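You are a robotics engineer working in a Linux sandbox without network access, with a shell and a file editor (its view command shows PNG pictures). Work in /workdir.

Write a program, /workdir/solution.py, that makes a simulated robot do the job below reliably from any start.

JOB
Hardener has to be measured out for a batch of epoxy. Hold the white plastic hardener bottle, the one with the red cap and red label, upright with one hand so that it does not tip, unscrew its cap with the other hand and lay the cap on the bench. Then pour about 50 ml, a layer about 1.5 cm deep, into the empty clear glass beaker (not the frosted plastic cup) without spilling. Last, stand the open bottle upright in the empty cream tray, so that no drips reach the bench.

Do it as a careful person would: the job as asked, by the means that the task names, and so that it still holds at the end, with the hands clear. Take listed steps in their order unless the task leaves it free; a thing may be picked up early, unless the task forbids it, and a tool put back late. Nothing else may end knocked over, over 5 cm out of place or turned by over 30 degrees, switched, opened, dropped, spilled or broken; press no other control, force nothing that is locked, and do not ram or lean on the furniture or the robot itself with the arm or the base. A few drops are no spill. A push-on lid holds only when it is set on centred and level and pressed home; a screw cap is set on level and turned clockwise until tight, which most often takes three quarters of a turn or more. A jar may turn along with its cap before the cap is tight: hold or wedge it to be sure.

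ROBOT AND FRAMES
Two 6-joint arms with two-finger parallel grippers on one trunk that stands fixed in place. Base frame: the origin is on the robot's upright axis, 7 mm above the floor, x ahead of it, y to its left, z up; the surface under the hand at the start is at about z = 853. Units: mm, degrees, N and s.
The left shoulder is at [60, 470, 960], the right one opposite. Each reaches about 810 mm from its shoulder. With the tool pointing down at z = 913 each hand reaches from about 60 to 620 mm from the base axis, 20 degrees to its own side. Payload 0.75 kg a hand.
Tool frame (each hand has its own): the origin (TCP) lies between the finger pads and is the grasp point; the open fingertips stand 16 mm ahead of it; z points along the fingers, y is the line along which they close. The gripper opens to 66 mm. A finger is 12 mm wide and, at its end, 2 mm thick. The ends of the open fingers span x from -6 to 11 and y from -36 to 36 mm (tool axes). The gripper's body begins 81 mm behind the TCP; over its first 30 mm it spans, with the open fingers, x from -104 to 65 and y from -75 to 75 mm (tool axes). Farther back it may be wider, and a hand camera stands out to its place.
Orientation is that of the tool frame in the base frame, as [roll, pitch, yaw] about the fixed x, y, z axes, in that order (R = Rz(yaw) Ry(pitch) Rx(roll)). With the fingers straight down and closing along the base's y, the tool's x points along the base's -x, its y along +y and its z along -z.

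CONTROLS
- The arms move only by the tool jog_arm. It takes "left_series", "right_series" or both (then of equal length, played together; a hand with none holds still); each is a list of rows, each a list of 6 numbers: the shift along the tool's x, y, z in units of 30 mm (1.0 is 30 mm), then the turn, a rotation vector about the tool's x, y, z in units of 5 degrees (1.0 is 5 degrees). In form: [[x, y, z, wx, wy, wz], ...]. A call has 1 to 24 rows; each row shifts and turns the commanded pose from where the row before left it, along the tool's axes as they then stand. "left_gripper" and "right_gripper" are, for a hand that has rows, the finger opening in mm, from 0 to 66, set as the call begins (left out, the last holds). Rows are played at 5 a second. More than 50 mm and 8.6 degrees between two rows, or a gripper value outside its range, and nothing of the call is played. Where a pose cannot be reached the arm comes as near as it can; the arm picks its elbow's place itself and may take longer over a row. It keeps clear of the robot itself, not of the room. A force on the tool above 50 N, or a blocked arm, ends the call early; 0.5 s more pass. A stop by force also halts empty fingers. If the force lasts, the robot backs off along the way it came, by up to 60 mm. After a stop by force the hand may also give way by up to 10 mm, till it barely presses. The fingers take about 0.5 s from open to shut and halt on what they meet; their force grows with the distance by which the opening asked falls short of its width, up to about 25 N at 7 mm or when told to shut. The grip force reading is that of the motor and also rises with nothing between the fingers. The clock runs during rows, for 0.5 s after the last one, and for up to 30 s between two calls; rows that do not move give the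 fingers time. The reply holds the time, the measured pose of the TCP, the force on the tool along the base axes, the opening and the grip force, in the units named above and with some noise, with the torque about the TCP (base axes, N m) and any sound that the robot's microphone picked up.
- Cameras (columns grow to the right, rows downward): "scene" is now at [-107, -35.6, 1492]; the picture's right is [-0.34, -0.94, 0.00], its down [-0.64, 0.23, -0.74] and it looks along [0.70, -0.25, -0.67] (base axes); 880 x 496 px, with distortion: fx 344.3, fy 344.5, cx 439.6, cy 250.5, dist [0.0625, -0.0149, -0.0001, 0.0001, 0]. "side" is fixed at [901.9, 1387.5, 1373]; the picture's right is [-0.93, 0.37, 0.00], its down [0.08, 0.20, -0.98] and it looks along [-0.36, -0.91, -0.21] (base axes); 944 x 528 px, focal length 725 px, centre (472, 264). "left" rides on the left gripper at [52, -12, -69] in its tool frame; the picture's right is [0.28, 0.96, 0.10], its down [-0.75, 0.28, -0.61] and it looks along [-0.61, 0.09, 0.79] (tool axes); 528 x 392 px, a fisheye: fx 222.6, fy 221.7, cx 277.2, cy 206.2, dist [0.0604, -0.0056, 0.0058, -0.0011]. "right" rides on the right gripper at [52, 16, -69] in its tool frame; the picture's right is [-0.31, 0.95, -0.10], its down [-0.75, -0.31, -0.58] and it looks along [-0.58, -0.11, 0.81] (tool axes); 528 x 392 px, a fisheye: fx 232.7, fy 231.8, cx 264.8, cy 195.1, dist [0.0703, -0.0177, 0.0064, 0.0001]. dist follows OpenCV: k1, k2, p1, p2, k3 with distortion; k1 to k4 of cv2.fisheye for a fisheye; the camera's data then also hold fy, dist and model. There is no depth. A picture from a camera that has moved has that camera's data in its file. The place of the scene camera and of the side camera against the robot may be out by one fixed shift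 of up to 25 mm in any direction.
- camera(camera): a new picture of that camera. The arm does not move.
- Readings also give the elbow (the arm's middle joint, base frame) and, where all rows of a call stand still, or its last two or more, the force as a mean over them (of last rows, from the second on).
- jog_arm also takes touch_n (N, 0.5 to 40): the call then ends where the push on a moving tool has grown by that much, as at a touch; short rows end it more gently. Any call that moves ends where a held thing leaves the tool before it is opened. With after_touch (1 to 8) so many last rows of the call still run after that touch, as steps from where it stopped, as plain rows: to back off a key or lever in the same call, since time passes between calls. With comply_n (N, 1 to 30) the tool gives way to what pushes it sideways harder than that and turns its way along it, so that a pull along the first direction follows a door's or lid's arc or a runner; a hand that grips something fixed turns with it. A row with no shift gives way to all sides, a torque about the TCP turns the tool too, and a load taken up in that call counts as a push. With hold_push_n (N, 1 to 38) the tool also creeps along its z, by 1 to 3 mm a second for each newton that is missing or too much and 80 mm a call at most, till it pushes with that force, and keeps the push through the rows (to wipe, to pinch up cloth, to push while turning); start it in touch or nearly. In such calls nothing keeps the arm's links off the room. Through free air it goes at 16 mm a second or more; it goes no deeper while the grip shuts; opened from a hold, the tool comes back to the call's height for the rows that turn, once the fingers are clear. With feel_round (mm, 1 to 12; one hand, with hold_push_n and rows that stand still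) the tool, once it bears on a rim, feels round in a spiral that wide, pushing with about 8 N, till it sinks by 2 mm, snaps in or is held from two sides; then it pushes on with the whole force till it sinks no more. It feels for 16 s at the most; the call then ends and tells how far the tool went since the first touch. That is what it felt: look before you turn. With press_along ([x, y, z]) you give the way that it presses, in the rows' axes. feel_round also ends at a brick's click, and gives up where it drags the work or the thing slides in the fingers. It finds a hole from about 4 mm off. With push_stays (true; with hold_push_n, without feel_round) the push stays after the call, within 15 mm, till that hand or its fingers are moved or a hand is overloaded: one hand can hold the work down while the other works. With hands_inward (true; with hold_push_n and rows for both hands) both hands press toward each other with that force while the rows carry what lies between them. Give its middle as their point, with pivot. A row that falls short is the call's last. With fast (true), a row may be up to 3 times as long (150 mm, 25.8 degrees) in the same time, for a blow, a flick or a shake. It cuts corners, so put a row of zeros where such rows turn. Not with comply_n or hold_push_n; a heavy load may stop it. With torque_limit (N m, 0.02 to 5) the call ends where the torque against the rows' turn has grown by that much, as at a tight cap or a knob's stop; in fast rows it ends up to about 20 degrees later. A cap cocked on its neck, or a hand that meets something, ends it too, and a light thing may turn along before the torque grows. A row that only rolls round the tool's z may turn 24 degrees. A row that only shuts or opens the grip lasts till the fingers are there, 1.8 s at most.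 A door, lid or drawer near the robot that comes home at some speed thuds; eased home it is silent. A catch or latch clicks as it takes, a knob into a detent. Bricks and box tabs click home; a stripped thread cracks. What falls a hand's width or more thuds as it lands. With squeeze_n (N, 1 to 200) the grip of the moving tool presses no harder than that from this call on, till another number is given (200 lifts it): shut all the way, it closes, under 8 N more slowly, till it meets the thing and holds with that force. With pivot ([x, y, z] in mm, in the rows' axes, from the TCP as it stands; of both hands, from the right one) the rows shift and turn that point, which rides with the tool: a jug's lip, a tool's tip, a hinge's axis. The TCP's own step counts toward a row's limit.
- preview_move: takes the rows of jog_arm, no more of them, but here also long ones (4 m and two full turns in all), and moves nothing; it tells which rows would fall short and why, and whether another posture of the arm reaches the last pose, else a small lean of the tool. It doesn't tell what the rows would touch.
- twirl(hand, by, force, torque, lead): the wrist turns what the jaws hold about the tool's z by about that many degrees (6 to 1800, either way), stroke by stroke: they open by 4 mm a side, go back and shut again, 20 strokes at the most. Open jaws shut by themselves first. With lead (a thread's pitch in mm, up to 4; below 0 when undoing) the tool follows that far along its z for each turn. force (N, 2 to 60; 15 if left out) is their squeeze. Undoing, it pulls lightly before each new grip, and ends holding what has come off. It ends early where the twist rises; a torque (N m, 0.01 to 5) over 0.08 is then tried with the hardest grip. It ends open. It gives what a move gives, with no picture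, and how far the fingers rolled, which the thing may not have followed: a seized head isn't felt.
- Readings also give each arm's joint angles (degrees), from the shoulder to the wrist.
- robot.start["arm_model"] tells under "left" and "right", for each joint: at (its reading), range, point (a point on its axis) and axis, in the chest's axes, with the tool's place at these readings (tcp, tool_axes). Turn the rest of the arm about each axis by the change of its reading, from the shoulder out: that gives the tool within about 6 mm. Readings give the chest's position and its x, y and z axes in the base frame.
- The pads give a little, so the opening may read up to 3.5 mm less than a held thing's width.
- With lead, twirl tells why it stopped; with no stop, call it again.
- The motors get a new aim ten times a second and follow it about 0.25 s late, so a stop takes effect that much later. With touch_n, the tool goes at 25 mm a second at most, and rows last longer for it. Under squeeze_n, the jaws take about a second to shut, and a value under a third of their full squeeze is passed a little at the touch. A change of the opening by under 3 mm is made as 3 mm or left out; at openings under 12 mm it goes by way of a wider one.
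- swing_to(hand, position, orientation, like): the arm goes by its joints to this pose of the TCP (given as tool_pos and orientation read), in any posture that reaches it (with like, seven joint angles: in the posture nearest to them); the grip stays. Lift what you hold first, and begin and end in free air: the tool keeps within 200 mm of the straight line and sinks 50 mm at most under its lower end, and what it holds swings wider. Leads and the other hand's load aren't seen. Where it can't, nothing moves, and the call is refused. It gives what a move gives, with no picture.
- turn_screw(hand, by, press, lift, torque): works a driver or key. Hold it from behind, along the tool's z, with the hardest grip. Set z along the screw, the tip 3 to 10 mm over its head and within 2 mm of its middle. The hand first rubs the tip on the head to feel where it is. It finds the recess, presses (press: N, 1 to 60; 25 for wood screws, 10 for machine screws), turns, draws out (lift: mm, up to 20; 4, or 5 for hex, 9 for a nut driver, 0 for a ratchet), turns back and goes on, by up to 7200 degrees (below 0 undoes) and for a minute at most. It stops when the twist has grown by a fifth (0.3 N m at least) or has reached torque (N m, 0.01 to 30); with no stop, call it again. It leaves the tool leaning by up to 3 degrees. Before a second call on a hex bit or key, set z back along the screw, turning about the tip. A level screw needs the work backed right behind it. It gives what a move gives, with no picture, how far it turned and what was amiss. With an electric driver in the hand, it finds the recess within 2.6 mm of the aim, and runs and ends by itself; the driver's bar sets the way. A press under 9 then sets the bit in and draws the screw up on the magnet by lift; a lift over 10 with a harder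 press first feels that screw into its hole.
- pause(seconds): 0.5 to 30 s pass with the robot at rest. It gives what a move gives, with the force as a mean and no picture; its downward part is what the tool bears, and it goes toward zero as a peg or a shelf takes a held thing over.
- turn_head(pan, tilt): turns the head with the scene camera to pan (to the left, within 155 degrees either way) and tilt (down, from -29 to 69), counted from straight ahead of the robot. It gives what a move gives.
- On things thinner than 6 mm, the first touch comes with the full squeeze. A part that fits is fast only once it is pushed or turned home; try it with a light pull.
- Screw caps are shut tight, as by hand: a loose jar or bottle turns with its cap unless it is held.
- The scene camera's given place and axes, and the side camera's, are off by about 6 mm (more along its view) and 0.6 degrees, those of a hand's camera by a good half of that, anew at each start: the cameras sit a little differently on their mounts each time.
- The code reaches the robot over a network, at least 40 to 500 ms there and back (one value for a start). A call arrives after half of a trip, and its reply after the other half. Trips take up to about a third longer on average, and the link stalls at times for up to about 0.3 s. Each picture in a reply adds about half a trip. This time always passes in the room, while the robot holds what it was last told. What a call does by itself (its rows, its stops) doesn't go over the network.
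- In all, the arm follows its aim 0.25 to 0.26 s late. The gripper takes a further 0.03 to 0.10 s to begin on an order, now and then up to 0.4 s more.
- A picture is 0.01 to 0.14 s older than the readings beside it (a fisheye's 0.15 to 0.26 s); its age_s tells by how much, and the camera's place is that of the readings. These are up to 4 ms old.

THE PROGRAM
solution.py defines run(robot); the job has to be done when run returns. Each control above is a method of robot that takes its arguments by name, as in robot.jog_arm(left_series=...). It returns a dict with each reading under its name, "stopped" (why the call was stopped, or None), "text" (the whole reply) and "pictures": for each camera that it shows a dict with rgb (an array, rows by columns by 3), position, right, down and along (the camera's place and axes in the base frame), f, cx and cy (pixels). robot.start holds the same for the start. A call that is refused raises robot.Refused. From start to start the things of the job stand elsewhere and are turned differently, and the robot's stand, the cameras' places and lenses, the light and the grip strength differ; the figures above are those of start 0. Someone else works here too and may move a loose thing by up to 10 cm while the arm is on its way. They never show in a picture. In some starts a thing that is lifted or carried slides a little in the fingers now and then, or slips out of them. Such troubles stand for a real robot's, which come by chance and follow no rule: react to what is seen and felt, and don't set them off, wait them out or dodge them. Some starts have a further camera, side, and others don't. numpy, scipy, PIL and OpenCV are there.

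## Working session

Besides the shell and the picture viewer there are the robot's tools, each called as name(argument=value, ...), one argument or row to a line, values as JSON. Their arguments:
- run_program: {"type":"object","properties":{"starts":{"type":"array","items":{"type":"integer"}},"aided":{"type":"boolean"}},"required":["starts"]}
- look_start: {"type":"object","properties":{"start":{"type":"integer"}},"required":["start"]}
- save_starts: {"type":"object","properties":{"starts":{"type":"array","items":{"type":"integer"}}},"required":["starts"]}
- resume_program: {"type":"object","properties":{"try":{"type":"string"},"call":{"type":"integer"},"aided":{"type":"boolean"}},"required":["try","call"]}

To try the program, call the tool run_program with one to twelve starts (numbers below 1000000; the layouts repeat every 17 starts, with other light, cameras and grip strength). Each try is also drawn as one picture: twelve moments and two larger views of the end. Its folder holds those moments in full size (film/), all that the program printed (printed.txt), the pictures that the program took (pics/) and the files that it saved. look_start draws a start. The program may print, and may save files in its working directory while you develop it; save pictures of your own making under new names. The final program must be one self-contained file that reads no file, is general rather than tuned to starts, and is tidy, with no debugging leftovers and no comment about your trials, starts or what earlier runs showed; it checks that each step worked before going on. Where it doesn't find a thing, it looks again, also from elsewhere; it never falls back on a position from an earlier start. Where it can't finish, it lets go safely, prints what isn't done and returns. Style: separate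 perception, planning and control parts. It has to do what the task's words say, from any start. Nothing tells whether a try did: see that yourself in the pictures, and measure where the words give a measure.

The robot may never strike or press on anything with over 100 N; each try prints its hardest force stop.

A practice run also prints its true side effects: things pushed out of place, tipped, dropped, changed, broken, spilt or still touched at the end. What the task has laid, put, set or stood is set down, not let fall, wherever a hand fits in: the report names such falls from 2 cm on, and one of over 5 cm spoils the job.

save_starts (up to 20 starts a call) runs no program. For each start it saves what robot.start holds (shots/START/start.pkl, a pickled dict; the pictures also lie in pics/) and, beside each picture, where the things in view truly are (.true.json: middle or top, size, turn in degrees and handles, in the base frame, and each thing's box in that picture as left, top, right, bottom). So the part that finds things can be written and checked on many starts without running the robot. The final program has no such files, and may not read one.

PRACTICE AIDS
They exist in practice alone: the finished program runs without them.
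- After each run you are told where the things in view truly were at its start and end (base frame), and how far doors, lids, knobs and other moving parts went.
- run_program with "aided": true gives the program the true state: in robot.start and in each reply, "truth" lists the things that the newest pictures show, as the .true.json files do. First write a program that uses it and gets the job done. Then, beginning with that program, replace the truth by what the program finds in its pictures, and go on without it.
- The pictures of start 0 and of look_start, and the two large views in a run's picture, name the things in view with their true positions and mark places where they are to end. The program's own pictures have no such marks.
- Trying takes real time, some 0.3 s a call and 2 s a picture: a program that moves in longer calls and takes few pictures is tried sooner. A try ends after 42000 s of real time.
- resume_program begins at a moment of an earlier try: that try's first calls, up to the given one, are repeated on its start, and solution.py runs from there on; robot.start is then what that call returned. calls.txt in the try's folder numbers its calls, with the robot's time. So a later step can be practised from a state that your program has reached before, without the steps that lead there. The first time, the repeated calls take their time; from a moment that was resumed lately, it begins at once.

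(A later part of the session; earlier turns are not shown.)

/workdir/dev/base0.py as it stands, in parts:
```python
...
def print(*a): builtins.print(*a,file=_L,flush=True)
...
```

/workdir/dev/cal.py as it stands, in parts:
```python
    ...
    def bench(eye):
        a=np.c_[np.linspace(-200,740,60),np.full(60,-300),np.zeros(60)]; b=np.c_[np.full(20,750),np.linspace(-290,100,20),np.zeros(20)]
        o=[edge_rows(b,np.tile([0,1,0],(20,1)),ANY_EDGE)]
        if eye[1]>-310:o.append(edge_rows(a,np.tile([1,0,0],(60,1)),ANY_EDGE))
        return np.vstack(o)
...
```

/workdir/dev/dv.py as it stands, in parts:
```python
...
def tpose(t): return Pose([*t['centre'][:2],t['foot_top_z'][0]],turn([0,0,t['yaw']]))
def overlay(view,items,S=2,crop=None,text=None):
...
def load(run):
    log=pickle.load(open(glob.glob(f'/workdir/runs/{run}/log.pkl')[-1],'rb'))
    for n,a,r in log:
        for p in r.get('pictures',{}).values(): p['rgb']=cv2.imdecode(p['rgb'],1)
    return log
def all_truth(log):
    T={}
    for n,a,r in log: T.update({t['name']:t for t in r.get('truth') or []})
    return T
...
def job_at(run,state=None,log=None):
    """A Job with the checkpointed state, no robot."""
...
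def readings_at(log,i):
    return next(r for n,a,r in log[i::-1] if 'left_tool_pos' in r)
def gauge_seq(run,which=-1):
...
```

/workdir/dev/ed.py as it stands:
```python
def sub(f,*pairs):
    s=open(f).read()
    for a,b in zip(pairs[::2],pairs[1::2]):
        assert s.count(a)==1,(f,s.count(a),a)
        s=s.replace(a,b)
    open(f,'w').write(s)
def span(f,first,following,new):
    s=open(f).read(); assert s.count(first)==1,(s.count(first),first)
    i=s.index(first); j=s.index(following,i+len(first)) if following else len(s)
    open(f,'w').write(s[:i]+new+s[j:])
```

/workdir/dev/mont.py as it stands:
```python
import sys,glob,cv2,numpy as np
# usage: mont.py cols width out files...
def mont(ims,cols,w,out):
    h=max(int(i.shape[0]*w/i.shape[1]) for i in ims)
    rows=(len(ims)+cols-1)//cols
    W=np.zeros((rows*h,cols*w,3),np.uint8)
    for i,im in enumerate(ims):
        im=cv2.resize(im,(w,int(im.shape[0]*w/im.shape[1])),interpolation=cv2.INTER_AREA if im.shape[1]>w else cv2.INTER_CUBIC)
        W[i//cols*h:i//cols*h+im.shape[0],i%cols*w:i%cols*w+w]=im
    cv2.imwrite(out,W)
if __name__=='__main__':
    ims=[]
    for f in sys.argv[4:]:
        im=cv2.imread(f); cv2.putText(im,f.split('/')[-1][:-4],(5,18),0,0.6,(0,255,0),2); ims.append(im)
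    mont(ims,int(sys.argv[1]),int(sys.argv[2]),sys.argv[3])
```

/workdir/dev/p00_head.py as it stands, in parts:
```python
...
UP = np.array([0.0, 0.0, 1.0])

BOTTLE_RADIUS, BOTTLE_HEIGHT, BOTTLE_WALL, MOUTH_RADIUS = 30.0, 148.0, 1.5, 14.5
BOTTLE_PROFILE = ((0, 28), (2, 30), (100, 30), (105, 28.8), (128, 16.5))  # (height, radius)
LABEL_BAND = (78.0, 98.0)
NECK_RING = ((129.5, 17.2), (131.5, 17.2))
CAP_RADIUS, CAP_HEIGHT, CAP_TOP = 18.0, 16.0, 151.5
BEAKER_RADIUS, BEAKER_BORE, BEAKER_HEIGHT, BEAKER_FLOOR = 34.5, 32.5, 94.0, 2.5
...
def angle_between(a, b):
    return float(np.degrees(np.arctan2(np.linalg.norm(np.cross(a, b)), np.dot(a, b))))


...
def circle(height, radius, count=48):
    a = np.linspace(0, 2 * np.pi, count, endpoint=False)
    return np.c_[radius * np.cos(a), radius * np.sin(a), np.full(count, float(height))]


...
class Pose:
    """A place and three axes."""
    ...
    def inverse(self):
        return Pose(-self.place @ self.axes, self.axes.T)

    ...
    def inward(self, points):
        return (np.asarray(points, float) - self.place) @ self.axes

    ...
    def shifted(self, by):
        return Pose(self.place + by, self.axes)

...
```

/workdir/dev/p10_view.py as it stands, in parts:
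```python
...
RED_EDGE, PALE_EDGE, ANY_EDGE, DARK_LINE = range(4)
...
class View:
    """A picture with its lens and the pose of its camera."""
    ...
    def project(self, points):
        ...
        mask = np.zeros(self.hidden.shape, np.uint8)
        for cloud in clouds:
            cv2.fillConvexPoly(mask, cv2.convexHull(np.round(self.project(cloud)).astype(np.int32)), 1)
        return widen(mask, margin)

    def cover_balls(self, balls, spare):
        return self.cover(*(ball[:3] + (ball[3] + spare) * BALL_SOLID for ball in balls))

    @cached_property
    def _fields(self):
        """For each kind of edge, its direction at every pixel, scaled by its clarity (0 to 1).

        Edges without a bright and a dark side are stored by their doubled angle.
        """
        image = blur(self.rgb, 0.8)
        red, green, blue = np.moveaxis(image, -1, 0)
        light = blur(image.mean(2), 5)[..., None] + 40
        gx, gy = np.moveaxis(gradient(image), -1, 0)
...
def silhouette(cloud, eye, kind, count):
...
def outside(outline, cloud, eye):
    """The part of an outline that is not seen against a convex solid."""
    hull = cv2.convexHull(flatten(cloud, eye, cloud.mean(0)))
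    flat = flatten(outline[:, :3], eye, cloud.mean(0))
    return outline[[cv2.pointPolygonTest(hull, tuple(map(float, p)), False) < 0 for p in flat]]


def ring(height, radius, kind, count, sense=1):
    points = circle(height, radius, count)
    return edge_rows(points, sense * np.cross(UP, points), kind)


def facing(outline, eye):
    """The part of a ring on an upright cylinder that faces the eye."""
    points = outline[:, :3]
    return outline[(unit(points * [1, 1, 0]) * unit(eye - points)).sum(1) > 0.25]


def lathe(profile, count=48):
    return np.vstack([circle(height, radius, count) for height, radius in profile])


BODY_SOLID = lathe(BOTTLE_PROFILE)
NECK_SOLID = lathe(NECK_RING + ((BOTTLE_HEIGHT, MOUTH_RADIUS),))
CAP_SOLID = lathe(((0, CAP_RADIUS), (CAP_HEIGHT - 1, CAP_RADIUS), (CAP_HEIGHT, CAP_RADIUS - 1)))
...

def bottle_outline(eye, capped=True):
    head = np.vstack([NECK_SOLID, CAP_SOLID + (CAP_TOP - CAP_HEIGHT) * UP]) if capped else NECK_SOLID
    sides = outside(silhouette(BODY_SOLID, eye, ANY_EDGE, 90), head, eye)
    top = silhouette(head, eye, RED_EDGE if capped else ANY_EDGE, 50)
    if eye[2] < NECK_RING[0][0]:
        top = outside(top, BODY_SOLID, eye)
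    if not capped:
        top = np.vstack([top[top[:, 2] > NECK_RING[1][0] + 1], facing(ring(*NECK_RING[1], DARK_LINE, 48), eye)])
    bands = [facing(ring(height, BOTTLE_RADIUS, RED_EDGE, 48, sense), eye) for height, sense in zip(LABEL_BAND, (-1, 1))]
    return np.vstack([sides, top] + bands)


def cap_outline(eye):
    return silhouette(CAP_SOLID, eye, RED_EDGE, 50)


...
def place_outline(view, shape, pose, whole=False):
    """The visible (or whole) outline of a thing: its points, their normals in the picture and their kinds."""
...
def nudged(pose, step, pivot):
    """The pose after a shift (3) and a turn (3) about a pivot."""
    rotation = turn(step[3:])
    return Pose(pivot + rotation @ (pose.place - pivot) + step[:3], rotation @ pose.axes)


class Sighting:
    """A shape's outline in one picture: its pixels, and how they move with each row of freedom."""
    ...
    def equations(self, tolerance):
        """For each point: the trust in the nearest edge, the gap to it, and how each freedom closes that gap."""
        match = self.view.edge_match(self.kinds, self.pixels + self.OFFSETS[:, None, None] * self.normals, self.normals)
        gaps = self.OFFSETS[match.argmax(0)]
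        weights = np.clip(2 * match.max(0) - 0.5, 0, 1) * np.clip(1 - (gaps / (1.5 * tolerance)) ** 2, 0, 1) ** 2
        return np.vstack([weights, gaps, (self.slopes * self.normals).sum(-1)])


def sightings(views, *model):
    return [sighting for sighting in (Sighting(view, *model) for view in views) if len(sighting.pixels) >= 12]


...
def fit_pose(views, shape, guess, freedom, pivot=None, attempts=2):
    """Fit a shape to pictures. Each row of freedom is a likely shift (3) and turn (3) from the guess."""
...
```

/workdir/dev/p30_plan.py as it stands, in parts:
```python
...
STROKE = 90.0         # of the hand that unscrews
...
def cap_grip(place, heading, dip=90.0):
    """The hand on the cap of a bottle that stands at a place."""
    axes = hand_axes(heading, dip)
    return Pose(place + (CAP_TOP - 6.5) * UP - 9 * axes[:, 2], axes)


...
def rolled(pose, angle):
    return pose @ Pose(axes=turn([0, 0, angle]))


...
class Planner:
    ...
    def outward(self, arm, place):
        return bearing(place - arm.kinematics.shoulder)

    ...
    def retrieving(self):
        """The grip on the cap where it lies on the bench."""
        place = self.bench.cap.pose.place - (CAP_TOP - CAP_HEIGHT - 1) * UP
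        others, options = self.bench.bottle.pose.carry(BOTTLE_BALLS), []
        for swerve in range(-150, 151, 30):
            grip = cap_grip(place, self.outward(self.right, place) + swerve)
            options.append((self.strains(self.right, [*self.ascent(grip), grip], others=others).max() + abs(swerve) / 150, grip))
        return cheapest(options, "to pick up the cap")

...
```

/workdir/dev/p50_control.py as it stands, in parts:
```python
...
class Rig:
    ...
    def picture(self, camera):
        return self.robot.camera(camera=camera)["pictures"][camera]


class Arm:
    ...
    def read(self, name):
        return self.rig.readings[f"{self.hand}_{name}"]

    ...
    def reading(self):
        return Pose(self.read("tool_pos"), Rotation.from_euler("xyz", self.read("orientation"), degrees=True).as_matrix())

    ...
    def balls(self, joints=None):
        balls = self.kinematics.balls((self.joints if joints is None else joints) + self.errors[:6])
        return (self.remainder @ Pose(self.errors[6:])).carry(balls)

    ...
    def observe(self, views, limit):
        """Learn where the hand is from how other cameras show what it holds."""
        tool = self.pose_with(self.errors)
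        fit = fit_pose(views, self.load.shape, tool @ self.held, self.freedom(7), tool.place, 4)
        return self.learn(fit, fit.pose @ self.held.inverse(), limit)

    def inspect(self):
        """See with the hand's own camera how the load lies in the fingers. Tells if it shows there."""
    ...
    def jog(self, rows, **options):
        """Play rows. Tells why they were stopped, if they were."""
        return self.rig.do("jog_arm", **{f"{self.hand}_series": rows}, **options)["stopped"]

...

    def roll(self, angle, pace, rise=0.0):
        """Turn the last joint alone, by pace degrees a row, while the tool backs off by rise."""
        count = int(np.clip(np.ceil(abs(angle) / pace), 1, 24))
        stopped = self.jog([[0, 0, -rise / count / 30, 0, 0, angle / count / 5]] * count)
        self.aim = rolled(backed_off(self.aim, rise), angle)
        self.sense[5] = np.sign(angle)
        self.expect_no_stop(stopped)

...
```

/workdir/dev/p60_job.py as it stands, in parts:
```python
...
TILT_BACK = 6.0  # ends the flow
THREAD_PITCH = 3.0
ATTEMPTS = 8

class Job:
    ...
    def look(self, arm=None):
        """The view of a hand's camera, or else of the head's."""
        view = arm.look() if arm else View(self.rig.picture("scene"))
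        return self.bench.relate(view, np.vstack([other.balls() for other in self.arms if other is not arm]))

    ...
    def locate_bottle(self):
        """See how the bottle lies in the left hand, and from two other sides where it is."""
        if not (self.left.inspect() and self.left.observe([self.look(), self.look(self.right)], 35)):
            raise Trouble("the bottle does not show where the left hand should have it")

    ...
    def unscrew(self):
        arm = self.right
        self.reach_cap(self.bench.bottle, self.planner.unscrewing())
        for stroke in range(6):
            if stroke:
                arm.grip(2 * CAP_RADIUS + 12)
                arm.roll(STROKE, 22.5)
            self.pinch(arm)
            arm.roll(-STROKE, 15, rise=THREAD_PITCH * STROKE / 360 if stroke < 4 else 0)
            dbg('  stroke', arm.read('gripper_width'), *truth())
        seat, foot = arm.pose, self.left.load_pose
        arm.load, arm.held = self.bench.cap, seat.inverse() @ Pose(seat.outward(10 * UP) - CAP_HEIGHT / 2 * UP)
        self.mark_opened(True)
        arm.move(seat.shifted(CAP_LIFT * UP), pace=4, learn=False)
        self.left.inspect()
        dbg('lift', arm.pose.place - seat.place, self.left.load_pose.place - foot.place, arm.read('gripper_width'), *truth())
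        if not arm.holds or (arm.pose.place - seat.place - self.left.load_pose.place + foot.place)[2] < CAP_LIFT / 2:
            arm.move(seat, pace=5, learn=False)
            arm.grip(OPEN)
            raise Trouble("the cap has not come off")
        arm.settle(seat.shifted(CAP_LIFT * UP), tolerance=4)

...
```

View /tmp/a.png

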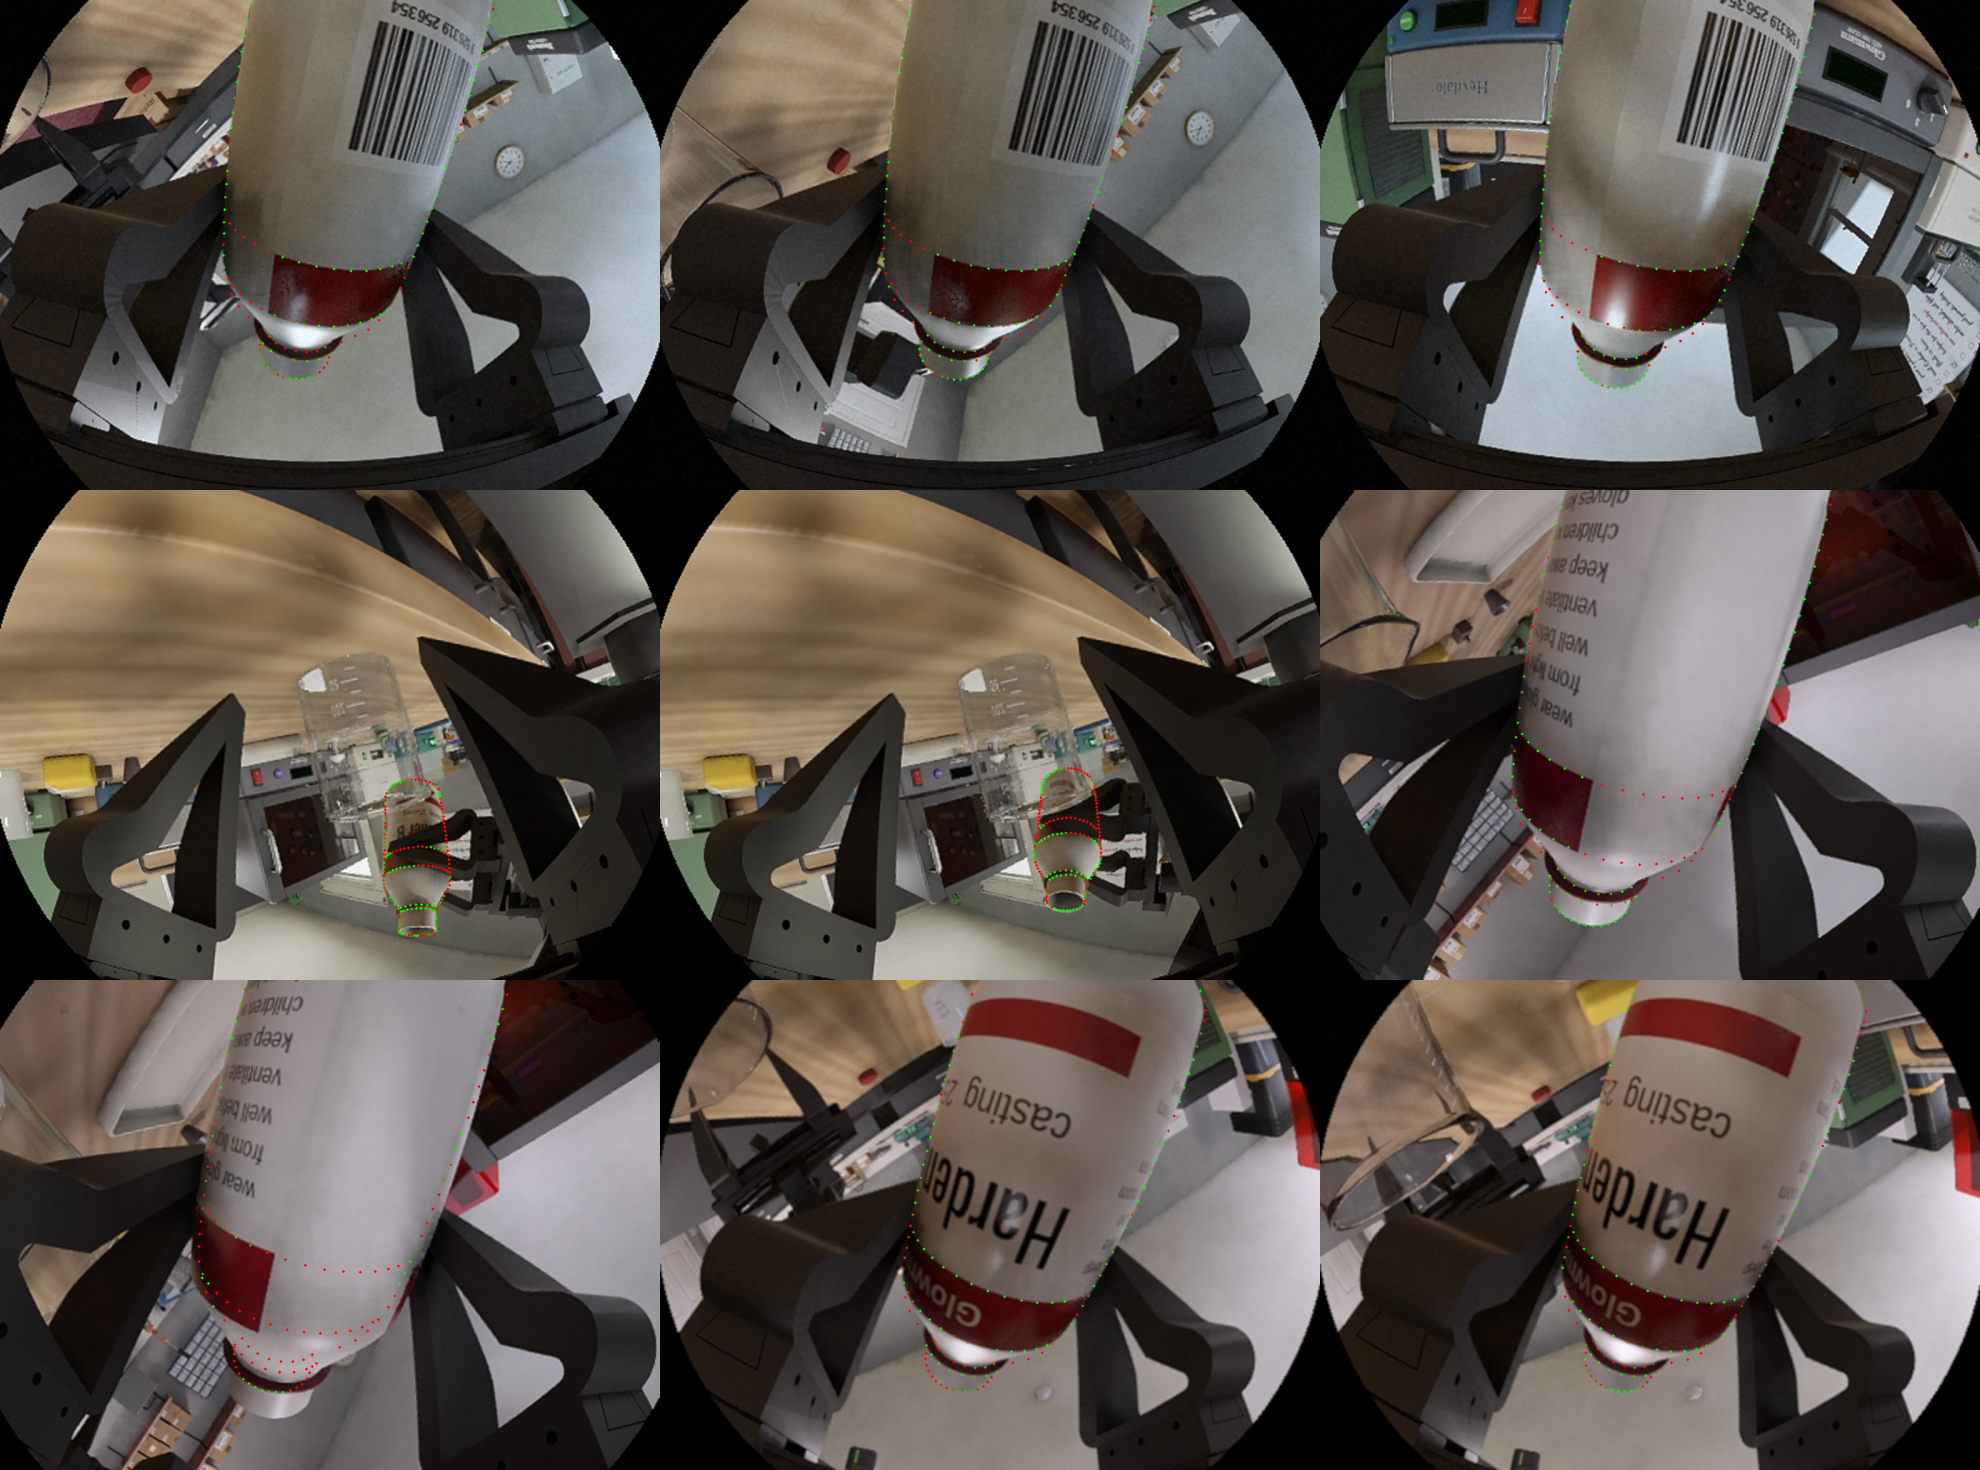

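```bash
cd /workdir/dev; cat > m3.py <<'E'
from dv import *
import dv
dv.dbg=lambda *a:None
A=[]
for run in ['011_start45','011_start47','011_start48','011_start49','012_start46','012_start50','012_start51','012_start52']:
    J,log=job_at(run,1); L=J.left; B=J.bench.bottle
    for i,(n,a,r) in enumerate(log[:125]):
        if a.get('camera')!='left': continue
        J.rig.readings=readings_at(log,i)
        if L.read('gripper_width')<62: 
            if run[-2:]!='51': break
            continue
        d=B.pose.inward(L.pose.place)
        if d[2]<110:
            op=i>93 and run[-2:]=='51'
            A.append((run,i,(r['pictures']['left'],L.pose@L.mount@L.reading.inverse()),B.pose.shifted([7*op,-8*op,0]),not op,np.hypot(*d[:2])))
print(all_truth(log)['hardener bottle cap'])
pickle.dump(A,open('/tmp/app.pkl','wb')); print([(a[0][-2:],a[1],round(a[-1]),a[-2]) for a in A])
E
python3 m3.py; cat > m2.py <<'E'
from dv import *
import dv
np.set_printoptions(precision=2)
D=pickle.load(open('/tmp/loc.pkl','rb')); A=pickle.load(open('/tmp/app.pkl','rb'))
names='h1 r2 r3 lo hi rr mh mr l0 l1 ct cr cb r0 h0 R'.split(); p0=np.array([100,28.8,16.5,129.5,131.5,17.5,147.5,15,81,99,151.5,18,135,28,2,30])
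def model(p,capped):
    h1,r2,r3,lo,hi,rr,mh,mr,l0,l1,ct,cr,cb,r0,h0,R=p
    body=lathe(((0,r0),(h0,R),(h1,R),(106,r2),(127,r3))); neck=lathe(((cb,cr),(ct-1,cr),(ct,cr-1)) if capped else ((hi,mr),(mh,mr))); rg=lathe(((lo,rr),(hi,rr)))
    def f(eye):
        sides=outside(silhouette(body,eye,ANY_EDGE,90),np.vstack([neck,rg]),eye)
        top=outside(silhouette(neck,eye,RED_EDGE if capped else ANY_EDGE,40),rg,eye)
        low=eye[2]<lo
        if low: top=outside(top,body,eye)
        rings=[facing(ring(h,r,RED_EDGE,n,s),eye) for h,r,n,s in ((l0,R,48,-1),(l1,R,48,1),(lo,mr if low else rr,24,-1),(hi,rr if low else mr,24,1))[:4-capped]]
        return np.vstack([sides,top]+rings)
    return f
def refine(views,shape,pose):
    fr=np.diag([3.,3,3,2,2,2]); piv=pose.outward(80*UP)
    for tol in (2.5,2,1.5,1.2,1.2):
        e=np.hstack([s.equations(tol) for s in sightings(views,shape,pose,fr,piv)]); w,g,r=e[0],e[1],e[2:]
        pose=nudged(pose,np.linalg.solve((r*w)@r.T+np.eye(6),r@(w*g))@fr,piv)
    return pose,w.mean()
C=[]
for d in D[::5]:
    v=View(*d[2]['left']); C.append([[v],fit_pose([v],model(p0,0),d[3],np.diag([4.,2,3,0,2,2]),np.zeros(3),4).pose,0])
for a in [a for a in A if a[-1]>70 or not a[-2] or 15<a[-1]<35]:
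    v=View(*a[2]); C.append([[v],fit_pose([v],model(p0,a[4]),a[3],np.diag([4.,4,4,1.5,1.5,1.5]),a[3].outward(80*UP),4).pose,a[4]])
for c in C: c[0][0]._blurred={}
def score(p,keep=False):
    m=[model(p,0),model(p,1)]; out=[refine(c[0],m[c[2]],c[1]) for c in C]
    if keep:
        for c,o in zip(C,out): c[1]=o[0]
    return np.mean([o[1] for o in out])
p=p0.copy(); best=score(p,True); print(len(C),best)
st=np.array([2,.6,.8,1,1,.5,1.5,.5,.7,.7,.7,.4,0,1,1,0]); moves=list(np.diag(st)[st>0])+[np.array([1,.3,.6,1,1,0,1,0,1,1,1,0,1,0,0,0])]
for it,k in enumerate((1,1,1,.7,.5,.5,.3)):
    for m in moves:
        for s in (1,-1):
            q=p+s*k*m; c=score(q)
            if c>best: p,best=q,score(q,True); break
    print(it,round(best,3),dict(zip(names,p.round(1).tolist())),flush=True)
ims=[]
for c in C[5::2]:
    v=c[0][0]; im=overlay(v,[],2); s=Sighting(v,model(p,c[2]),c[1],np.eye(6),np.zeros(3)); w=s.equations(1.2)[0]
    for q,k in zip(s.pixels,w): cv2.circle(im,tuple(np.round((q+.5)*2).astype(int)),2,(0,int(255*k),int(255*(1-k))),-1)
    ims.append(im[:,300:850]); print(w.mean().round(2),end=' ')
mont(ims[:10],5,400,'/tmp/a.png')
E
time python3 m2.py
```

```text
{'name': 'hardener bottle cap', 'centre': [361.0, -279.0, 864.0], 'size': [36.0, 36.0, 16.0], 'yaw': 81.0, 'tilt': 0, 'foot_top_z': [856.0, 872.0]}
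[('45', 16, 77, True), ('45', 19, 51, True), ('45', 21, 21, True), ('45', 27, 3, True), ('47', 16, 79, True), ('47', 21, 52, True), ('47', 24, 21, True), ('47', 30, 2, True), ('48', 16, 84, True), ('48', 19, 51, True), ('48', 21, 22, True), ('48', 27, 1, True), ('49', 48, 81, True), ('49', 51, 51, True), ('49', 53, 22, True), ('49', 57, 2, True), ('46', 44, 81, True), ('46', 47, 50, True), ('46', 51, 19, True), ('46', 55, 4, True), ('50', 14, 77, True), ('50', 17, 50, True), ('50', 20, 22, True), ('50', 23, 3, True), ('51', 14, 79, True), ('51', 19, 51, True), ('51', 25, 22, True), ('51', 30, 2, True), ('51', 105, 69, False), ('51', 109, 41, False), ('51', 115, 13, False), ('51', 119, 11, False), ('52', 14, 76, True), ('52', 17, 49, True), ('52', 20, 20, True), ('52', 25, 6, True)]
25 0.5977843870153009
0 0.62 {'h1': 102.0, 'r2': 28.2, 'r3': 15.7, 'lo': 129.5, 'hi': 131.5, 'rr': 17.5, 'mh': 147.5, 'mr': 15.0, 'l0': 81.0, 'l1': 99.0, 'ct': 150.8, 'cr': 18.0, 'cb': 135.0, 'r0': 28.0, 'h0': 3.0, 'R': 30.0}
1 0.645 {'h1': 100.0, 'r2': 27.6, 'r3': 14.9, 'lo': 129.5, 'hi': 131.5, 'rr': 17.5, 'mh': 147.5, 'mr': 15.0, 'l0': 81.0, 'l1': 99.0, 'ct': 150.1, 'cr': 18.0, 'cb': 135.0, 'r0': 28.0, 'h0': 3.0, 'R': 30.0}
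2 0.654 {'h1': 98.0, 'r2': 27.0, 'r3': 14.9, 'lo': 129.5, 'hi': 131.5, 'rr': 17.5, 'mh': 147.5, 'mr': 15.0, 'l0': 81.0, 'l1': 99.0, 'ct': 150.1, 'cr': 18.0, 'cb': 135.0, 'r0': 28.0, 'h0': 3.0, 'R': 30.0}
3 0.666 {'h1': 98.0, 'r2': 27.0, 'r3': 14.9, 'lo': 128.8, 'hi': 130.8, 'rr': 17.5, 'mh': 146.4, 'mr': 15.0, 'l0': 81.0, 'l1': 99.0, 'ct': 150.1, 'cr': 18.0, 'cb': 135.0, 'r0': 28.0, 'h0': 3.0, 'R': 30.0}
4 0.666 {'h1': 98.0, 'r2': 27.0, 'r3': 14.9, 'lo': 128.8, 'hi': 130.8, 'rr': 17.5, 'mh': 146.4, 'mr': 15.0, 'l0': 81.0, 'l1': 99.0, 'ct': 150.1, 'cr': 18.0, 'cb': 135.0, 'r0': 28.0, 'h0': 3.0, 'R': 30.0}
5 0.666 {'h1': 98.0, 'r2': 27.0, 'r3': 14.9, 'lo': 128.8, 'hi': 130.8, 'rr': 17.5, 'mh': 146.4, 'mr': 15.0, 'l0': 81.0, 'l1': 99.0, 'ct': 150.1, 'cr': 18.0, 'cb': 135.0, 'r0': 28.0, 'h0': 3.0, 'R': 30.0}
6 0.666 {'h1': 98.0, 'r2': 27.0, 'r3': 14.9, 'lo': 128.8, 'hi': 130.8, 'rr': 17.5, 'mh': 146.4, 'mr': 15.0, 'l0': 81.0, 'l1': 99.0, 'ct': 149.9, 'cr': 18.0, 'cb': 135.0, 'r0': 28.0, 'h0': 3.0, 'R': 30.0}
0.7 0.71 0.71 0.73 0.7 0.73 0.68 0.67 0.62 0.72 
real	1m3.609s
user	1m13.358s
sys	0m0.535s
```

View /tmp/a.png

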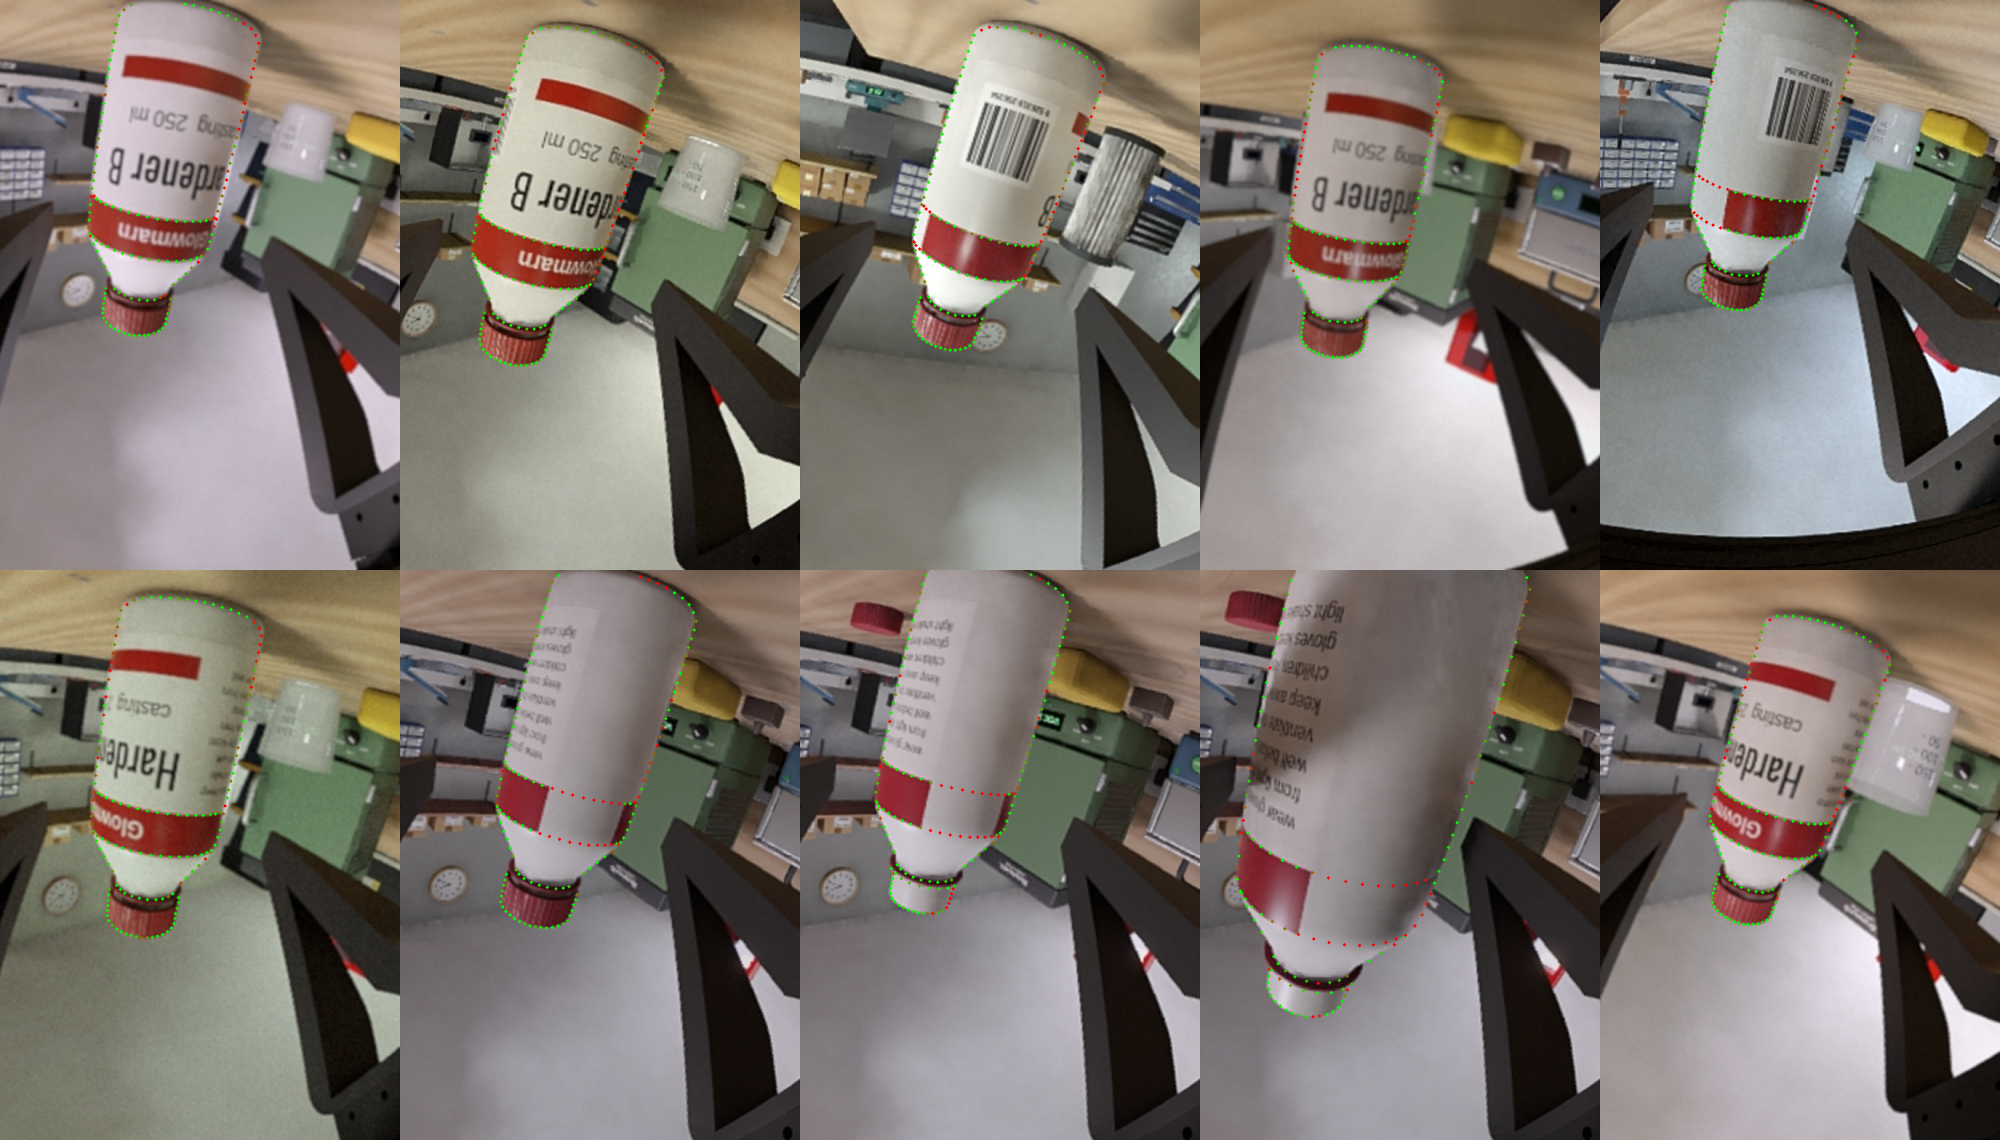

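```bash
cd /workdir/dev; python3 - <<'E'
from ed import *
sub('p00_head.py','30.0, 148.0, 1.5, 14.5','30.0, 148.0, 1.5, 15.0',
'((0, 28), (2, 30), (100, 30), (105, 28.8), (128, 16.5))','((0, 27.5), (3.5, 30), (100, 30), (107, 27), (128, 15))',
'(78.0, 98.0)','(82.0, 100.0)','NECK_RING = ((129.5, 17.2), (131.5, 17.2))','COLLAR_BAND, COLLAR_RADIUS = (130.0, 132.0), 17.5',
'CAP_RADIUS, CAP_HEIGHT, CAP_TOP = 18.0, 16.0, 151.5','CAP_RADIUS, CAP_HEIGHT, CAP_SEAT = 18.0, 16.0, 135.3')
sub('p10_view.py','NECK_SOLID = lathe(NECK_RING + ((BOTTLE_HEIGHT, MOUTH_RADIUS),))','''COLLAR_SOLID = lathe([(height, COLLAR_RADIUS) for height in COLLAR_BAND])
NECK_SOLID = lathe(((COLLAR_BAND[1], MOUTH_RADIUS), (BOTTLE_HEIGHT, MOUTH_RADIUS)))''',
'''    @cached_property
    def _fields''','''    def hide_before(self, place, balls):
        """Hide those balls that are nearer to the camera than a place."""
        local = self.pose.inward(balls[:, :3])
        nearer = np.linalg.norm(local, axis=1) < np.linalg.norm(place - self.pose.place)
        self.hidden |= self.cover_balls(balls[nearer & (local[:, 2] > balls[:, 3])], -3)
        return self

    @cached_property
    def _fields''')
span('p10_view.py','def bottle_outline','def cap_outline','''def bottle_outline(eye, capped=True):
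    head, kind = (CAP_SOLID + CAP_SEAT * UP, RED_EDGE) if capped else (NECK_SOLID, ANY_EDGE)
    sides = outside(silhouette(BODY_SOLID, eye, ANY_EDGE, 90), np.vstack([head, COLLAR_SOLID]), eye)
    top, radii = outside(silhouette(head, eye, kind, 44), COLLAR_SOLID, eye), (COLLAR_RADIUS, MOUTH_RADIUS)
    if eye[2] < COLLAR_BAND[0]:
        top, radii = outside(top, BODY_SOLID, eye), radii[::-1]
    rings = [ring(height, BOTTLE_RADIUS, RED_EDGE, 48, sense) for height, sense in zip(LABEL_BAND, (-1, 1))]
    rings += [ring(height, radius, RED_EDGE, 28, sense) for height, radius, sense in zip(COLLAR_BAND, radii, (-1, 1))]
    return np.vstack([sides, top] + [facing(each, eye) for each in rings[:4 - capped]])


''')
sub('p20_find.py','(CAP_TOP - CAP_HEIGHT) * UP','CAP_SEAT * UP')
sub('p30_plan.py','(CAP_TOP - 6.5) * UP - 9 * axes','(CAP_SEAT + CAP_HEIGHT / 2) * UP - 8 * axes','(CAP_TOP - CAP_HEIGHT - 1) * UP','(CAP_SEAT - 3) * UP')
span('p50_control.py','    def roll(','        self.sense[5]','''    def roll(self, angle, pace):
        """Turn the last joint alone, by pace degrees a row."""
        count = int(np.clip(np.ceil(abs(angle) / pace), 1, 24))
        stopped = self.jog([[0, 0, 0, 0, 0, angle / count / 5]] * count)
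        self.aim = rolled(self.aim, angle)
''')
sub('p60_job.py',', rise=THREAD_PITCH * STROKE / 360 if stroke < 4 else 0','','THREAD_PITCH = 3.0\n','','seat.outward(10 * UP) - CAP_HEIGHT / 2 * UP','seat.place - (CAP_HEIGHT - 2) * UP',
'''        if not (self.left.inspect() and self.left.observe([self.look(), self.look(self.right)], 35)):
''','''        arm, balls = self.left, np.vstack([self.left.balls(), self.right.balls()])
        arm.inspect()
        views = [view.hide_before(arm.pose.place, balls) for view in (View(self.rig.picture("scene")), self.right.look())]
        if not arm.observe(views, 35):
''')
E
grep -n "CAP_TOP\|NECK_RING" p[0-9]*.py; cat > m4.py <<'E'
from dv import *
D=pickle.load(open('/tmp/loc.pkl','rb')); ims=[]
for run,st,P,held,tl,fr,lb,rb,bk,tr,T in D:
    V=[View(*P[c]).hide_before(tl.place,np.vstack([lb,rb])) for c in ('scene','right')]
    b=T['hardener bottle']; o=[]
    if b['tilt']>20: K=tpose(T['lab beaker'])@Pose([-2,0,0]); ref=bk.place-K.place
    else: ref=tr.place-tpose(T['finished tray']).place
    o.append((tl@held).outward(74*UP)-ref-b['centre'])
    for views in ([V[0]],[V[1]],V):
        f=fit_pose(views,partial(bottle_outline,capped=False),tl@held,fr,tl.place,4)
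        o+=['|',round(f.support,2),sum(len(place_outline(v,partial(bottle_outline,capped=False),f.pose)[0]) for v in views),f.pose.outward(74*UP)-ref-b['centre'],round(angle_between(f.pose.z,UP)-b['tilt'],1)]
    print(run[-2:],st,*o)
    if b['tilt']<20:
        for v in V: v.rgb[v.hidden]=v.rgb[v.hidden]*0.6+[0,0,90]; ims.append(overlay(v,[(partial(bottle_outline,capped=False),f.pose)],4,15))
mont(ims,5,380,'/tmp/a.png')
E
python3 m4.py
```

```text
46 124 [-1.6  5.9 -0.3] | 0.81 90 [5.2 6.4 1.2] 5.3 | 0.59 91 [ 5.5  9.6 -5.4] -1.5 | 0.43 178 [ 4.4  8.1 -2.9] -0.2
46 130 [-0.5  4.3  0.8] | 0.7 90 [2.3 5.  0.2] -0.2 | 0.56 135 [ 4.   8.1 -4.2] -1.2 | 0.46 225 [ 4.5  7.9 -3.9] -1.5
46 135 [-1.7  3.5 -1. ] | 0.46 86 [ 1.6  5.1 -0.7] -3.6 | 0.6 136 [ 5.5  7.9 -5. ] -1.6 | 0.46 223 [ 4.9  7.5 -5.1] -1.4
46 141 [-0.8  4.2 -0.6] | 0.5 89 [ 1.8  5.4 -0.4] -3.9 | 0.51 145 [ 4.1  7.3 -4.2] -0.5 | 0.45 237 [ 3.6  6.9 -4.4] -0.7
46 221 [5.5 2.6 0.4] | 0.2 52 [12.6  1.5 11.8] -2.6 | 0.58 114 [-0.5 -4.1  1.8] -1.2 | 0.49 138 [ 1.1 -2.4  1. ] -1.9
50 117 [-2.2 -2.4  1.8] | 0.55 71 [-2.9  2.2  1.8] -1.2 | 0.51 135 [-2.7 -0.4  1.1] -0.6 | 0.54 202 [-1.7  0.9  1.9] -1.3
50 122 [-2.3 -3.9  0.5] | 0.51 78 [-1.6  3.9 -0.9] 0.0 | 0.48 142 [-3.8  0.1  1.3] -0.4 | 0.47 218 [-3.2  1.   1.8] -0.4
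50 127 [-2.9 -2.9 -1.3] | 0.45 105 [-2.9  3.2 -0. ] 1.5 | 0.44 142 [-0.9  3.8  3. ] 0.8 | 0.43 245 [-3.2  1.3  2. ] 1.2
50 132 [-2.5 -4.4 -1.6] | 0.43 104 [-3.4  2.2  0.6] 0.8 | 0.46 135 [0.4 5.5 1.6] -1.5 | 0.43 237 [-2.9  1.4  0.6] -0.3
50 211 [-0.9  6.7 -2.7] | 0.55 36 [ 2.1  1.7 -0.9] -0.0 | 0.53 86 [0.3 1.3 1. ] -1.5 | 0.54 124 [-0.2  0.9  1.4] -1.2
50 231 [-1.3  7.1 -2.9] | 0.56 38 [ 2.1  1.3 -0.9] 0.3 | 0.51 87 [0.  1.2 1.3] -2.1 | 0.52 125 [-0.8  0.4  1.8] -1.9
51 137 [ 4.8 -4.5  5.8] | 0.64 67 [2.  0.4 4.2] 0.1 | 0.63 92 [ 1.9 -1.4  0.1] -0.5 | 0.59 159 [4.2 1.3 1.6] -0.7
51 142 [ 6.4 -4.5  4.3] | 0.61 88 [2.9 0.5 2.9] 0.1 | 0.57 135 [4.  0.7 0.4] 0.4 | 0.56 223 [4.9 1.4 0.9] 0.4
51 147 [ 5.8 -5.3  3.2] | 0.48 100 [2.5 0.5 1.4] 0.2 | 0.5 145 [9.3 6.1 0.1] -2.6 | 0.46 241 [ 4.3  1.  -0.5] 0.0
51 152 [ 6.8 -5.7  3.6] | 0.33 97 [3.5 0.9 1.5] -0.3 | 0.52 138 [8.3 5.  0.9] -1.1 | 0.43 235 [5.  1.7 0.1] -0.3
51 271 [ 1.3 -3.6  8.5] | 0.51 125 [-3.5  0.2  2.7] -0.4 | 0.69 148 [-2.5 -6.2  2.9] 0.6 | 0.5 278 [ 1.9 -1.4 -0.6] 1.0
52 103 [ 1.6 -2.   1.9] | 0.93 90 [3.2 3.3 1.6] 4.9 | 0.57 46 [-3.8 -6.6 -2.5] 0.3 | 0.7 141 [ 8.   3.7 -1. ] 6.3
52 108 [ 5.8 -0.3 -0.5] | 0.78 90 [10.1  5.7 -5.9] 3.5 | 0.64 97 [-3.9 -4.9 -1.5] -0.6 | 0.48 200 [-1.  -2.2 -0.7] -1.4
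52 113 [ 5.9 -1.   0.5] | 0.73 76 [ 7.7  3.8 -3.2] 4.1 | 0.67 118 [-2.7 -4.4 -1.4] -0.9 | 0.5 212 [-2.1 -3.9 -1.1] -1.0
52 118 [ 3.2 -2.7  0.7] | 0.69 81 [-1.7  0.6  2. ] 0.8 | 0.62 110 [-2.2 -3.6 -1.6] -1.6 | 0.6 193 [ 0.4 -1.2 -0.7] -2.2
52 123 [ 0.8 -3.  -0.1] | 0.56 96 [ 1.  -0.3 -0.5] 1.5 | 0.63 122 [-1.5 -3.  -0.7] -1.0 | 0.55 219 [ 1.2 -1.   0.3] -1.5
52 128 [ 1.1 -3.1 -0.8] | 0.35 89 [ 0.7  0.1 -4.8] -2.4 | 0.66 148 [ 1.3 -0.8 -0.6] -1.4 | 0.53 241 [-1.3 -2.5 -1.2] -0.7
52 195 [ 4.1 -0.1  3. ] | 0.59 102 [4.  2.8 0.3] 1.3 | 0.52 134 [-4.4 -2.8  2.8] -0.8 | 0.52 234 [-1.4  0.4  2.4] 0.1
```

View /tmp/a.png

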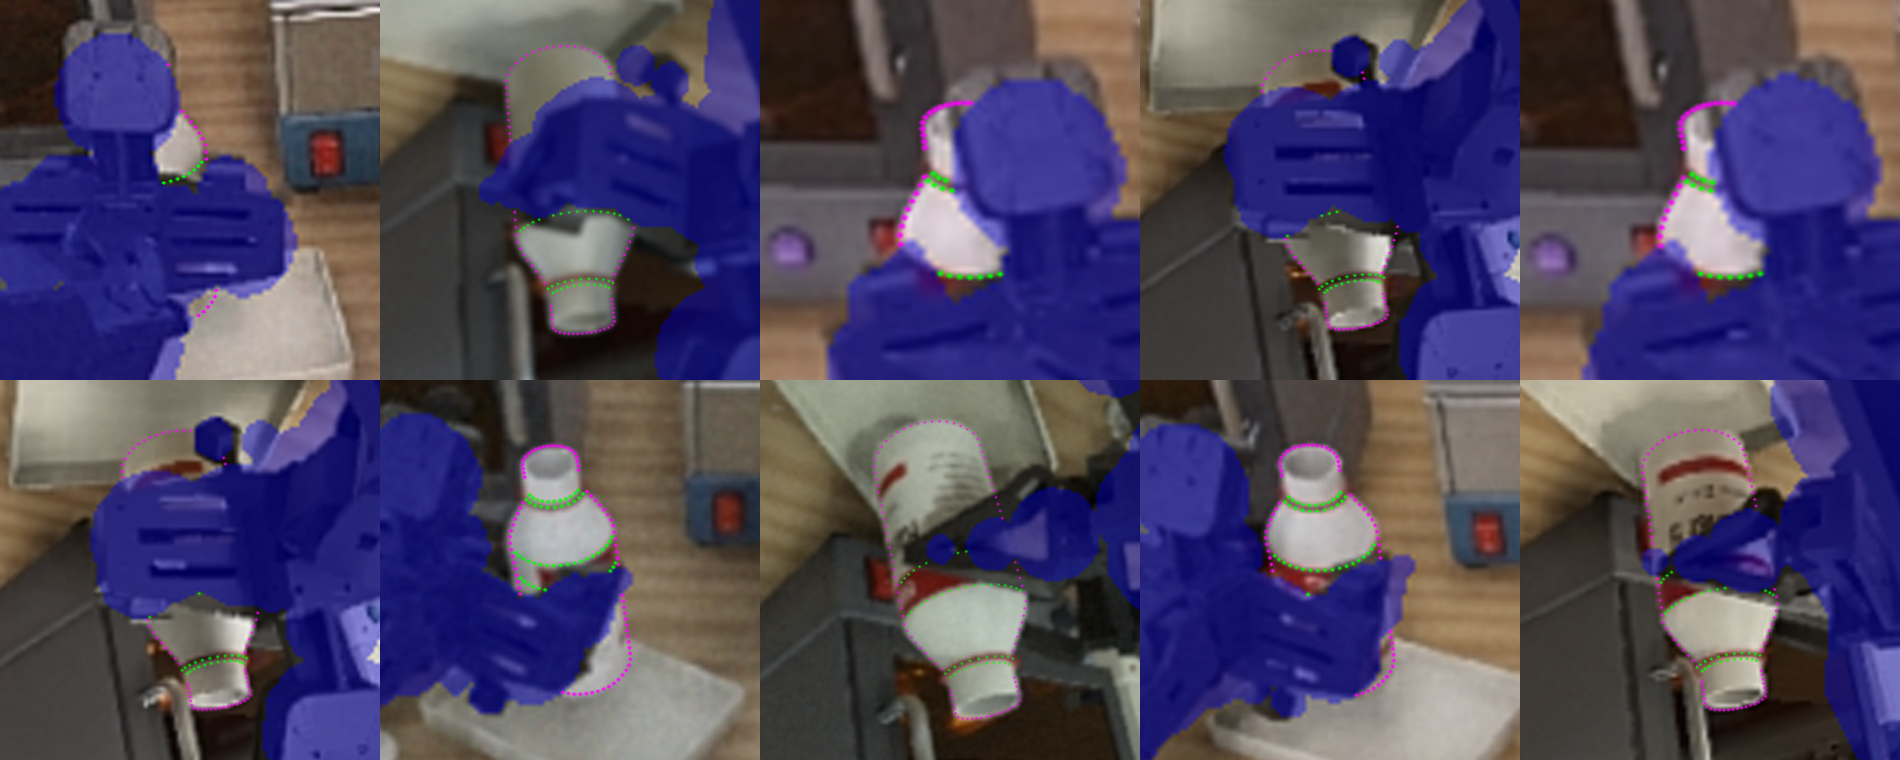

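```bash
cd /workdir/dev; cat > m5.py <<'E'
from dv import *
ims=[]
for run in ('011_start45','011_start47','011_start48','011_start49','012_start46','012_start50','012_start51','012_start52'):
    V,D,I=gauge_seq(run,-1); v=V[0]
    f=fit_pose([v],beaker_outline,Pose(D['beaker']),np.diag([3.,3,2,.5,.5,.5]),v.pose.place,4)
    s=Sighting(v,beaker_outline,f.pose,np.eye(6),np.zeros(3)); w=s.equations(1.2)[0]; im=overlay(v,[],4)
    for q,k in zip(s.pixels,w): cv2.circle(im,tuple(np.round((q+.5)*4).astype(int)),2,(0,int(255*k),int(255*(1-k))),-1)
    c=(v.project(f.pose.outward(47*UP))+.5)*4; ims.append(cv2.getRectSubPix(im,(560,720),tuple(map(float,c)))[::-1,::-1]); print(run,round(f.support,2),f.pose.place-D['beaker'])
print(all_truth(load(run))['lab beaker'])
mont(ims,4,480,'/tmp/a.png')
E
python3 m5.py
```

```text
011_start45 0.27 [-0.9 -3.6  3.6]
011_start47 0.32 [0.4 4.6 4. ]
011_start48 0.25 [ 4.8  3.1 -0.7]
011_start49 0.37 [-2.  -2.5  2.2]
012_start46 0.39 [-0.9 -0.6 -0.1]
012_start50 0.27 [-0.4 -0.4  1.8]
012_start51 0.26 [0.4 0.4 0.6]
012_start52 0.31 [0.2 0.1 0.2]
{'name': 'lab beaker', 'centre': [392.0, 157.0, 904.0], 'size': [75.0, 71.0, 95.0], 'yaw': 54.0, 'tilt': 0, 'foot_top_z': [856.0, 951.0]}
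```

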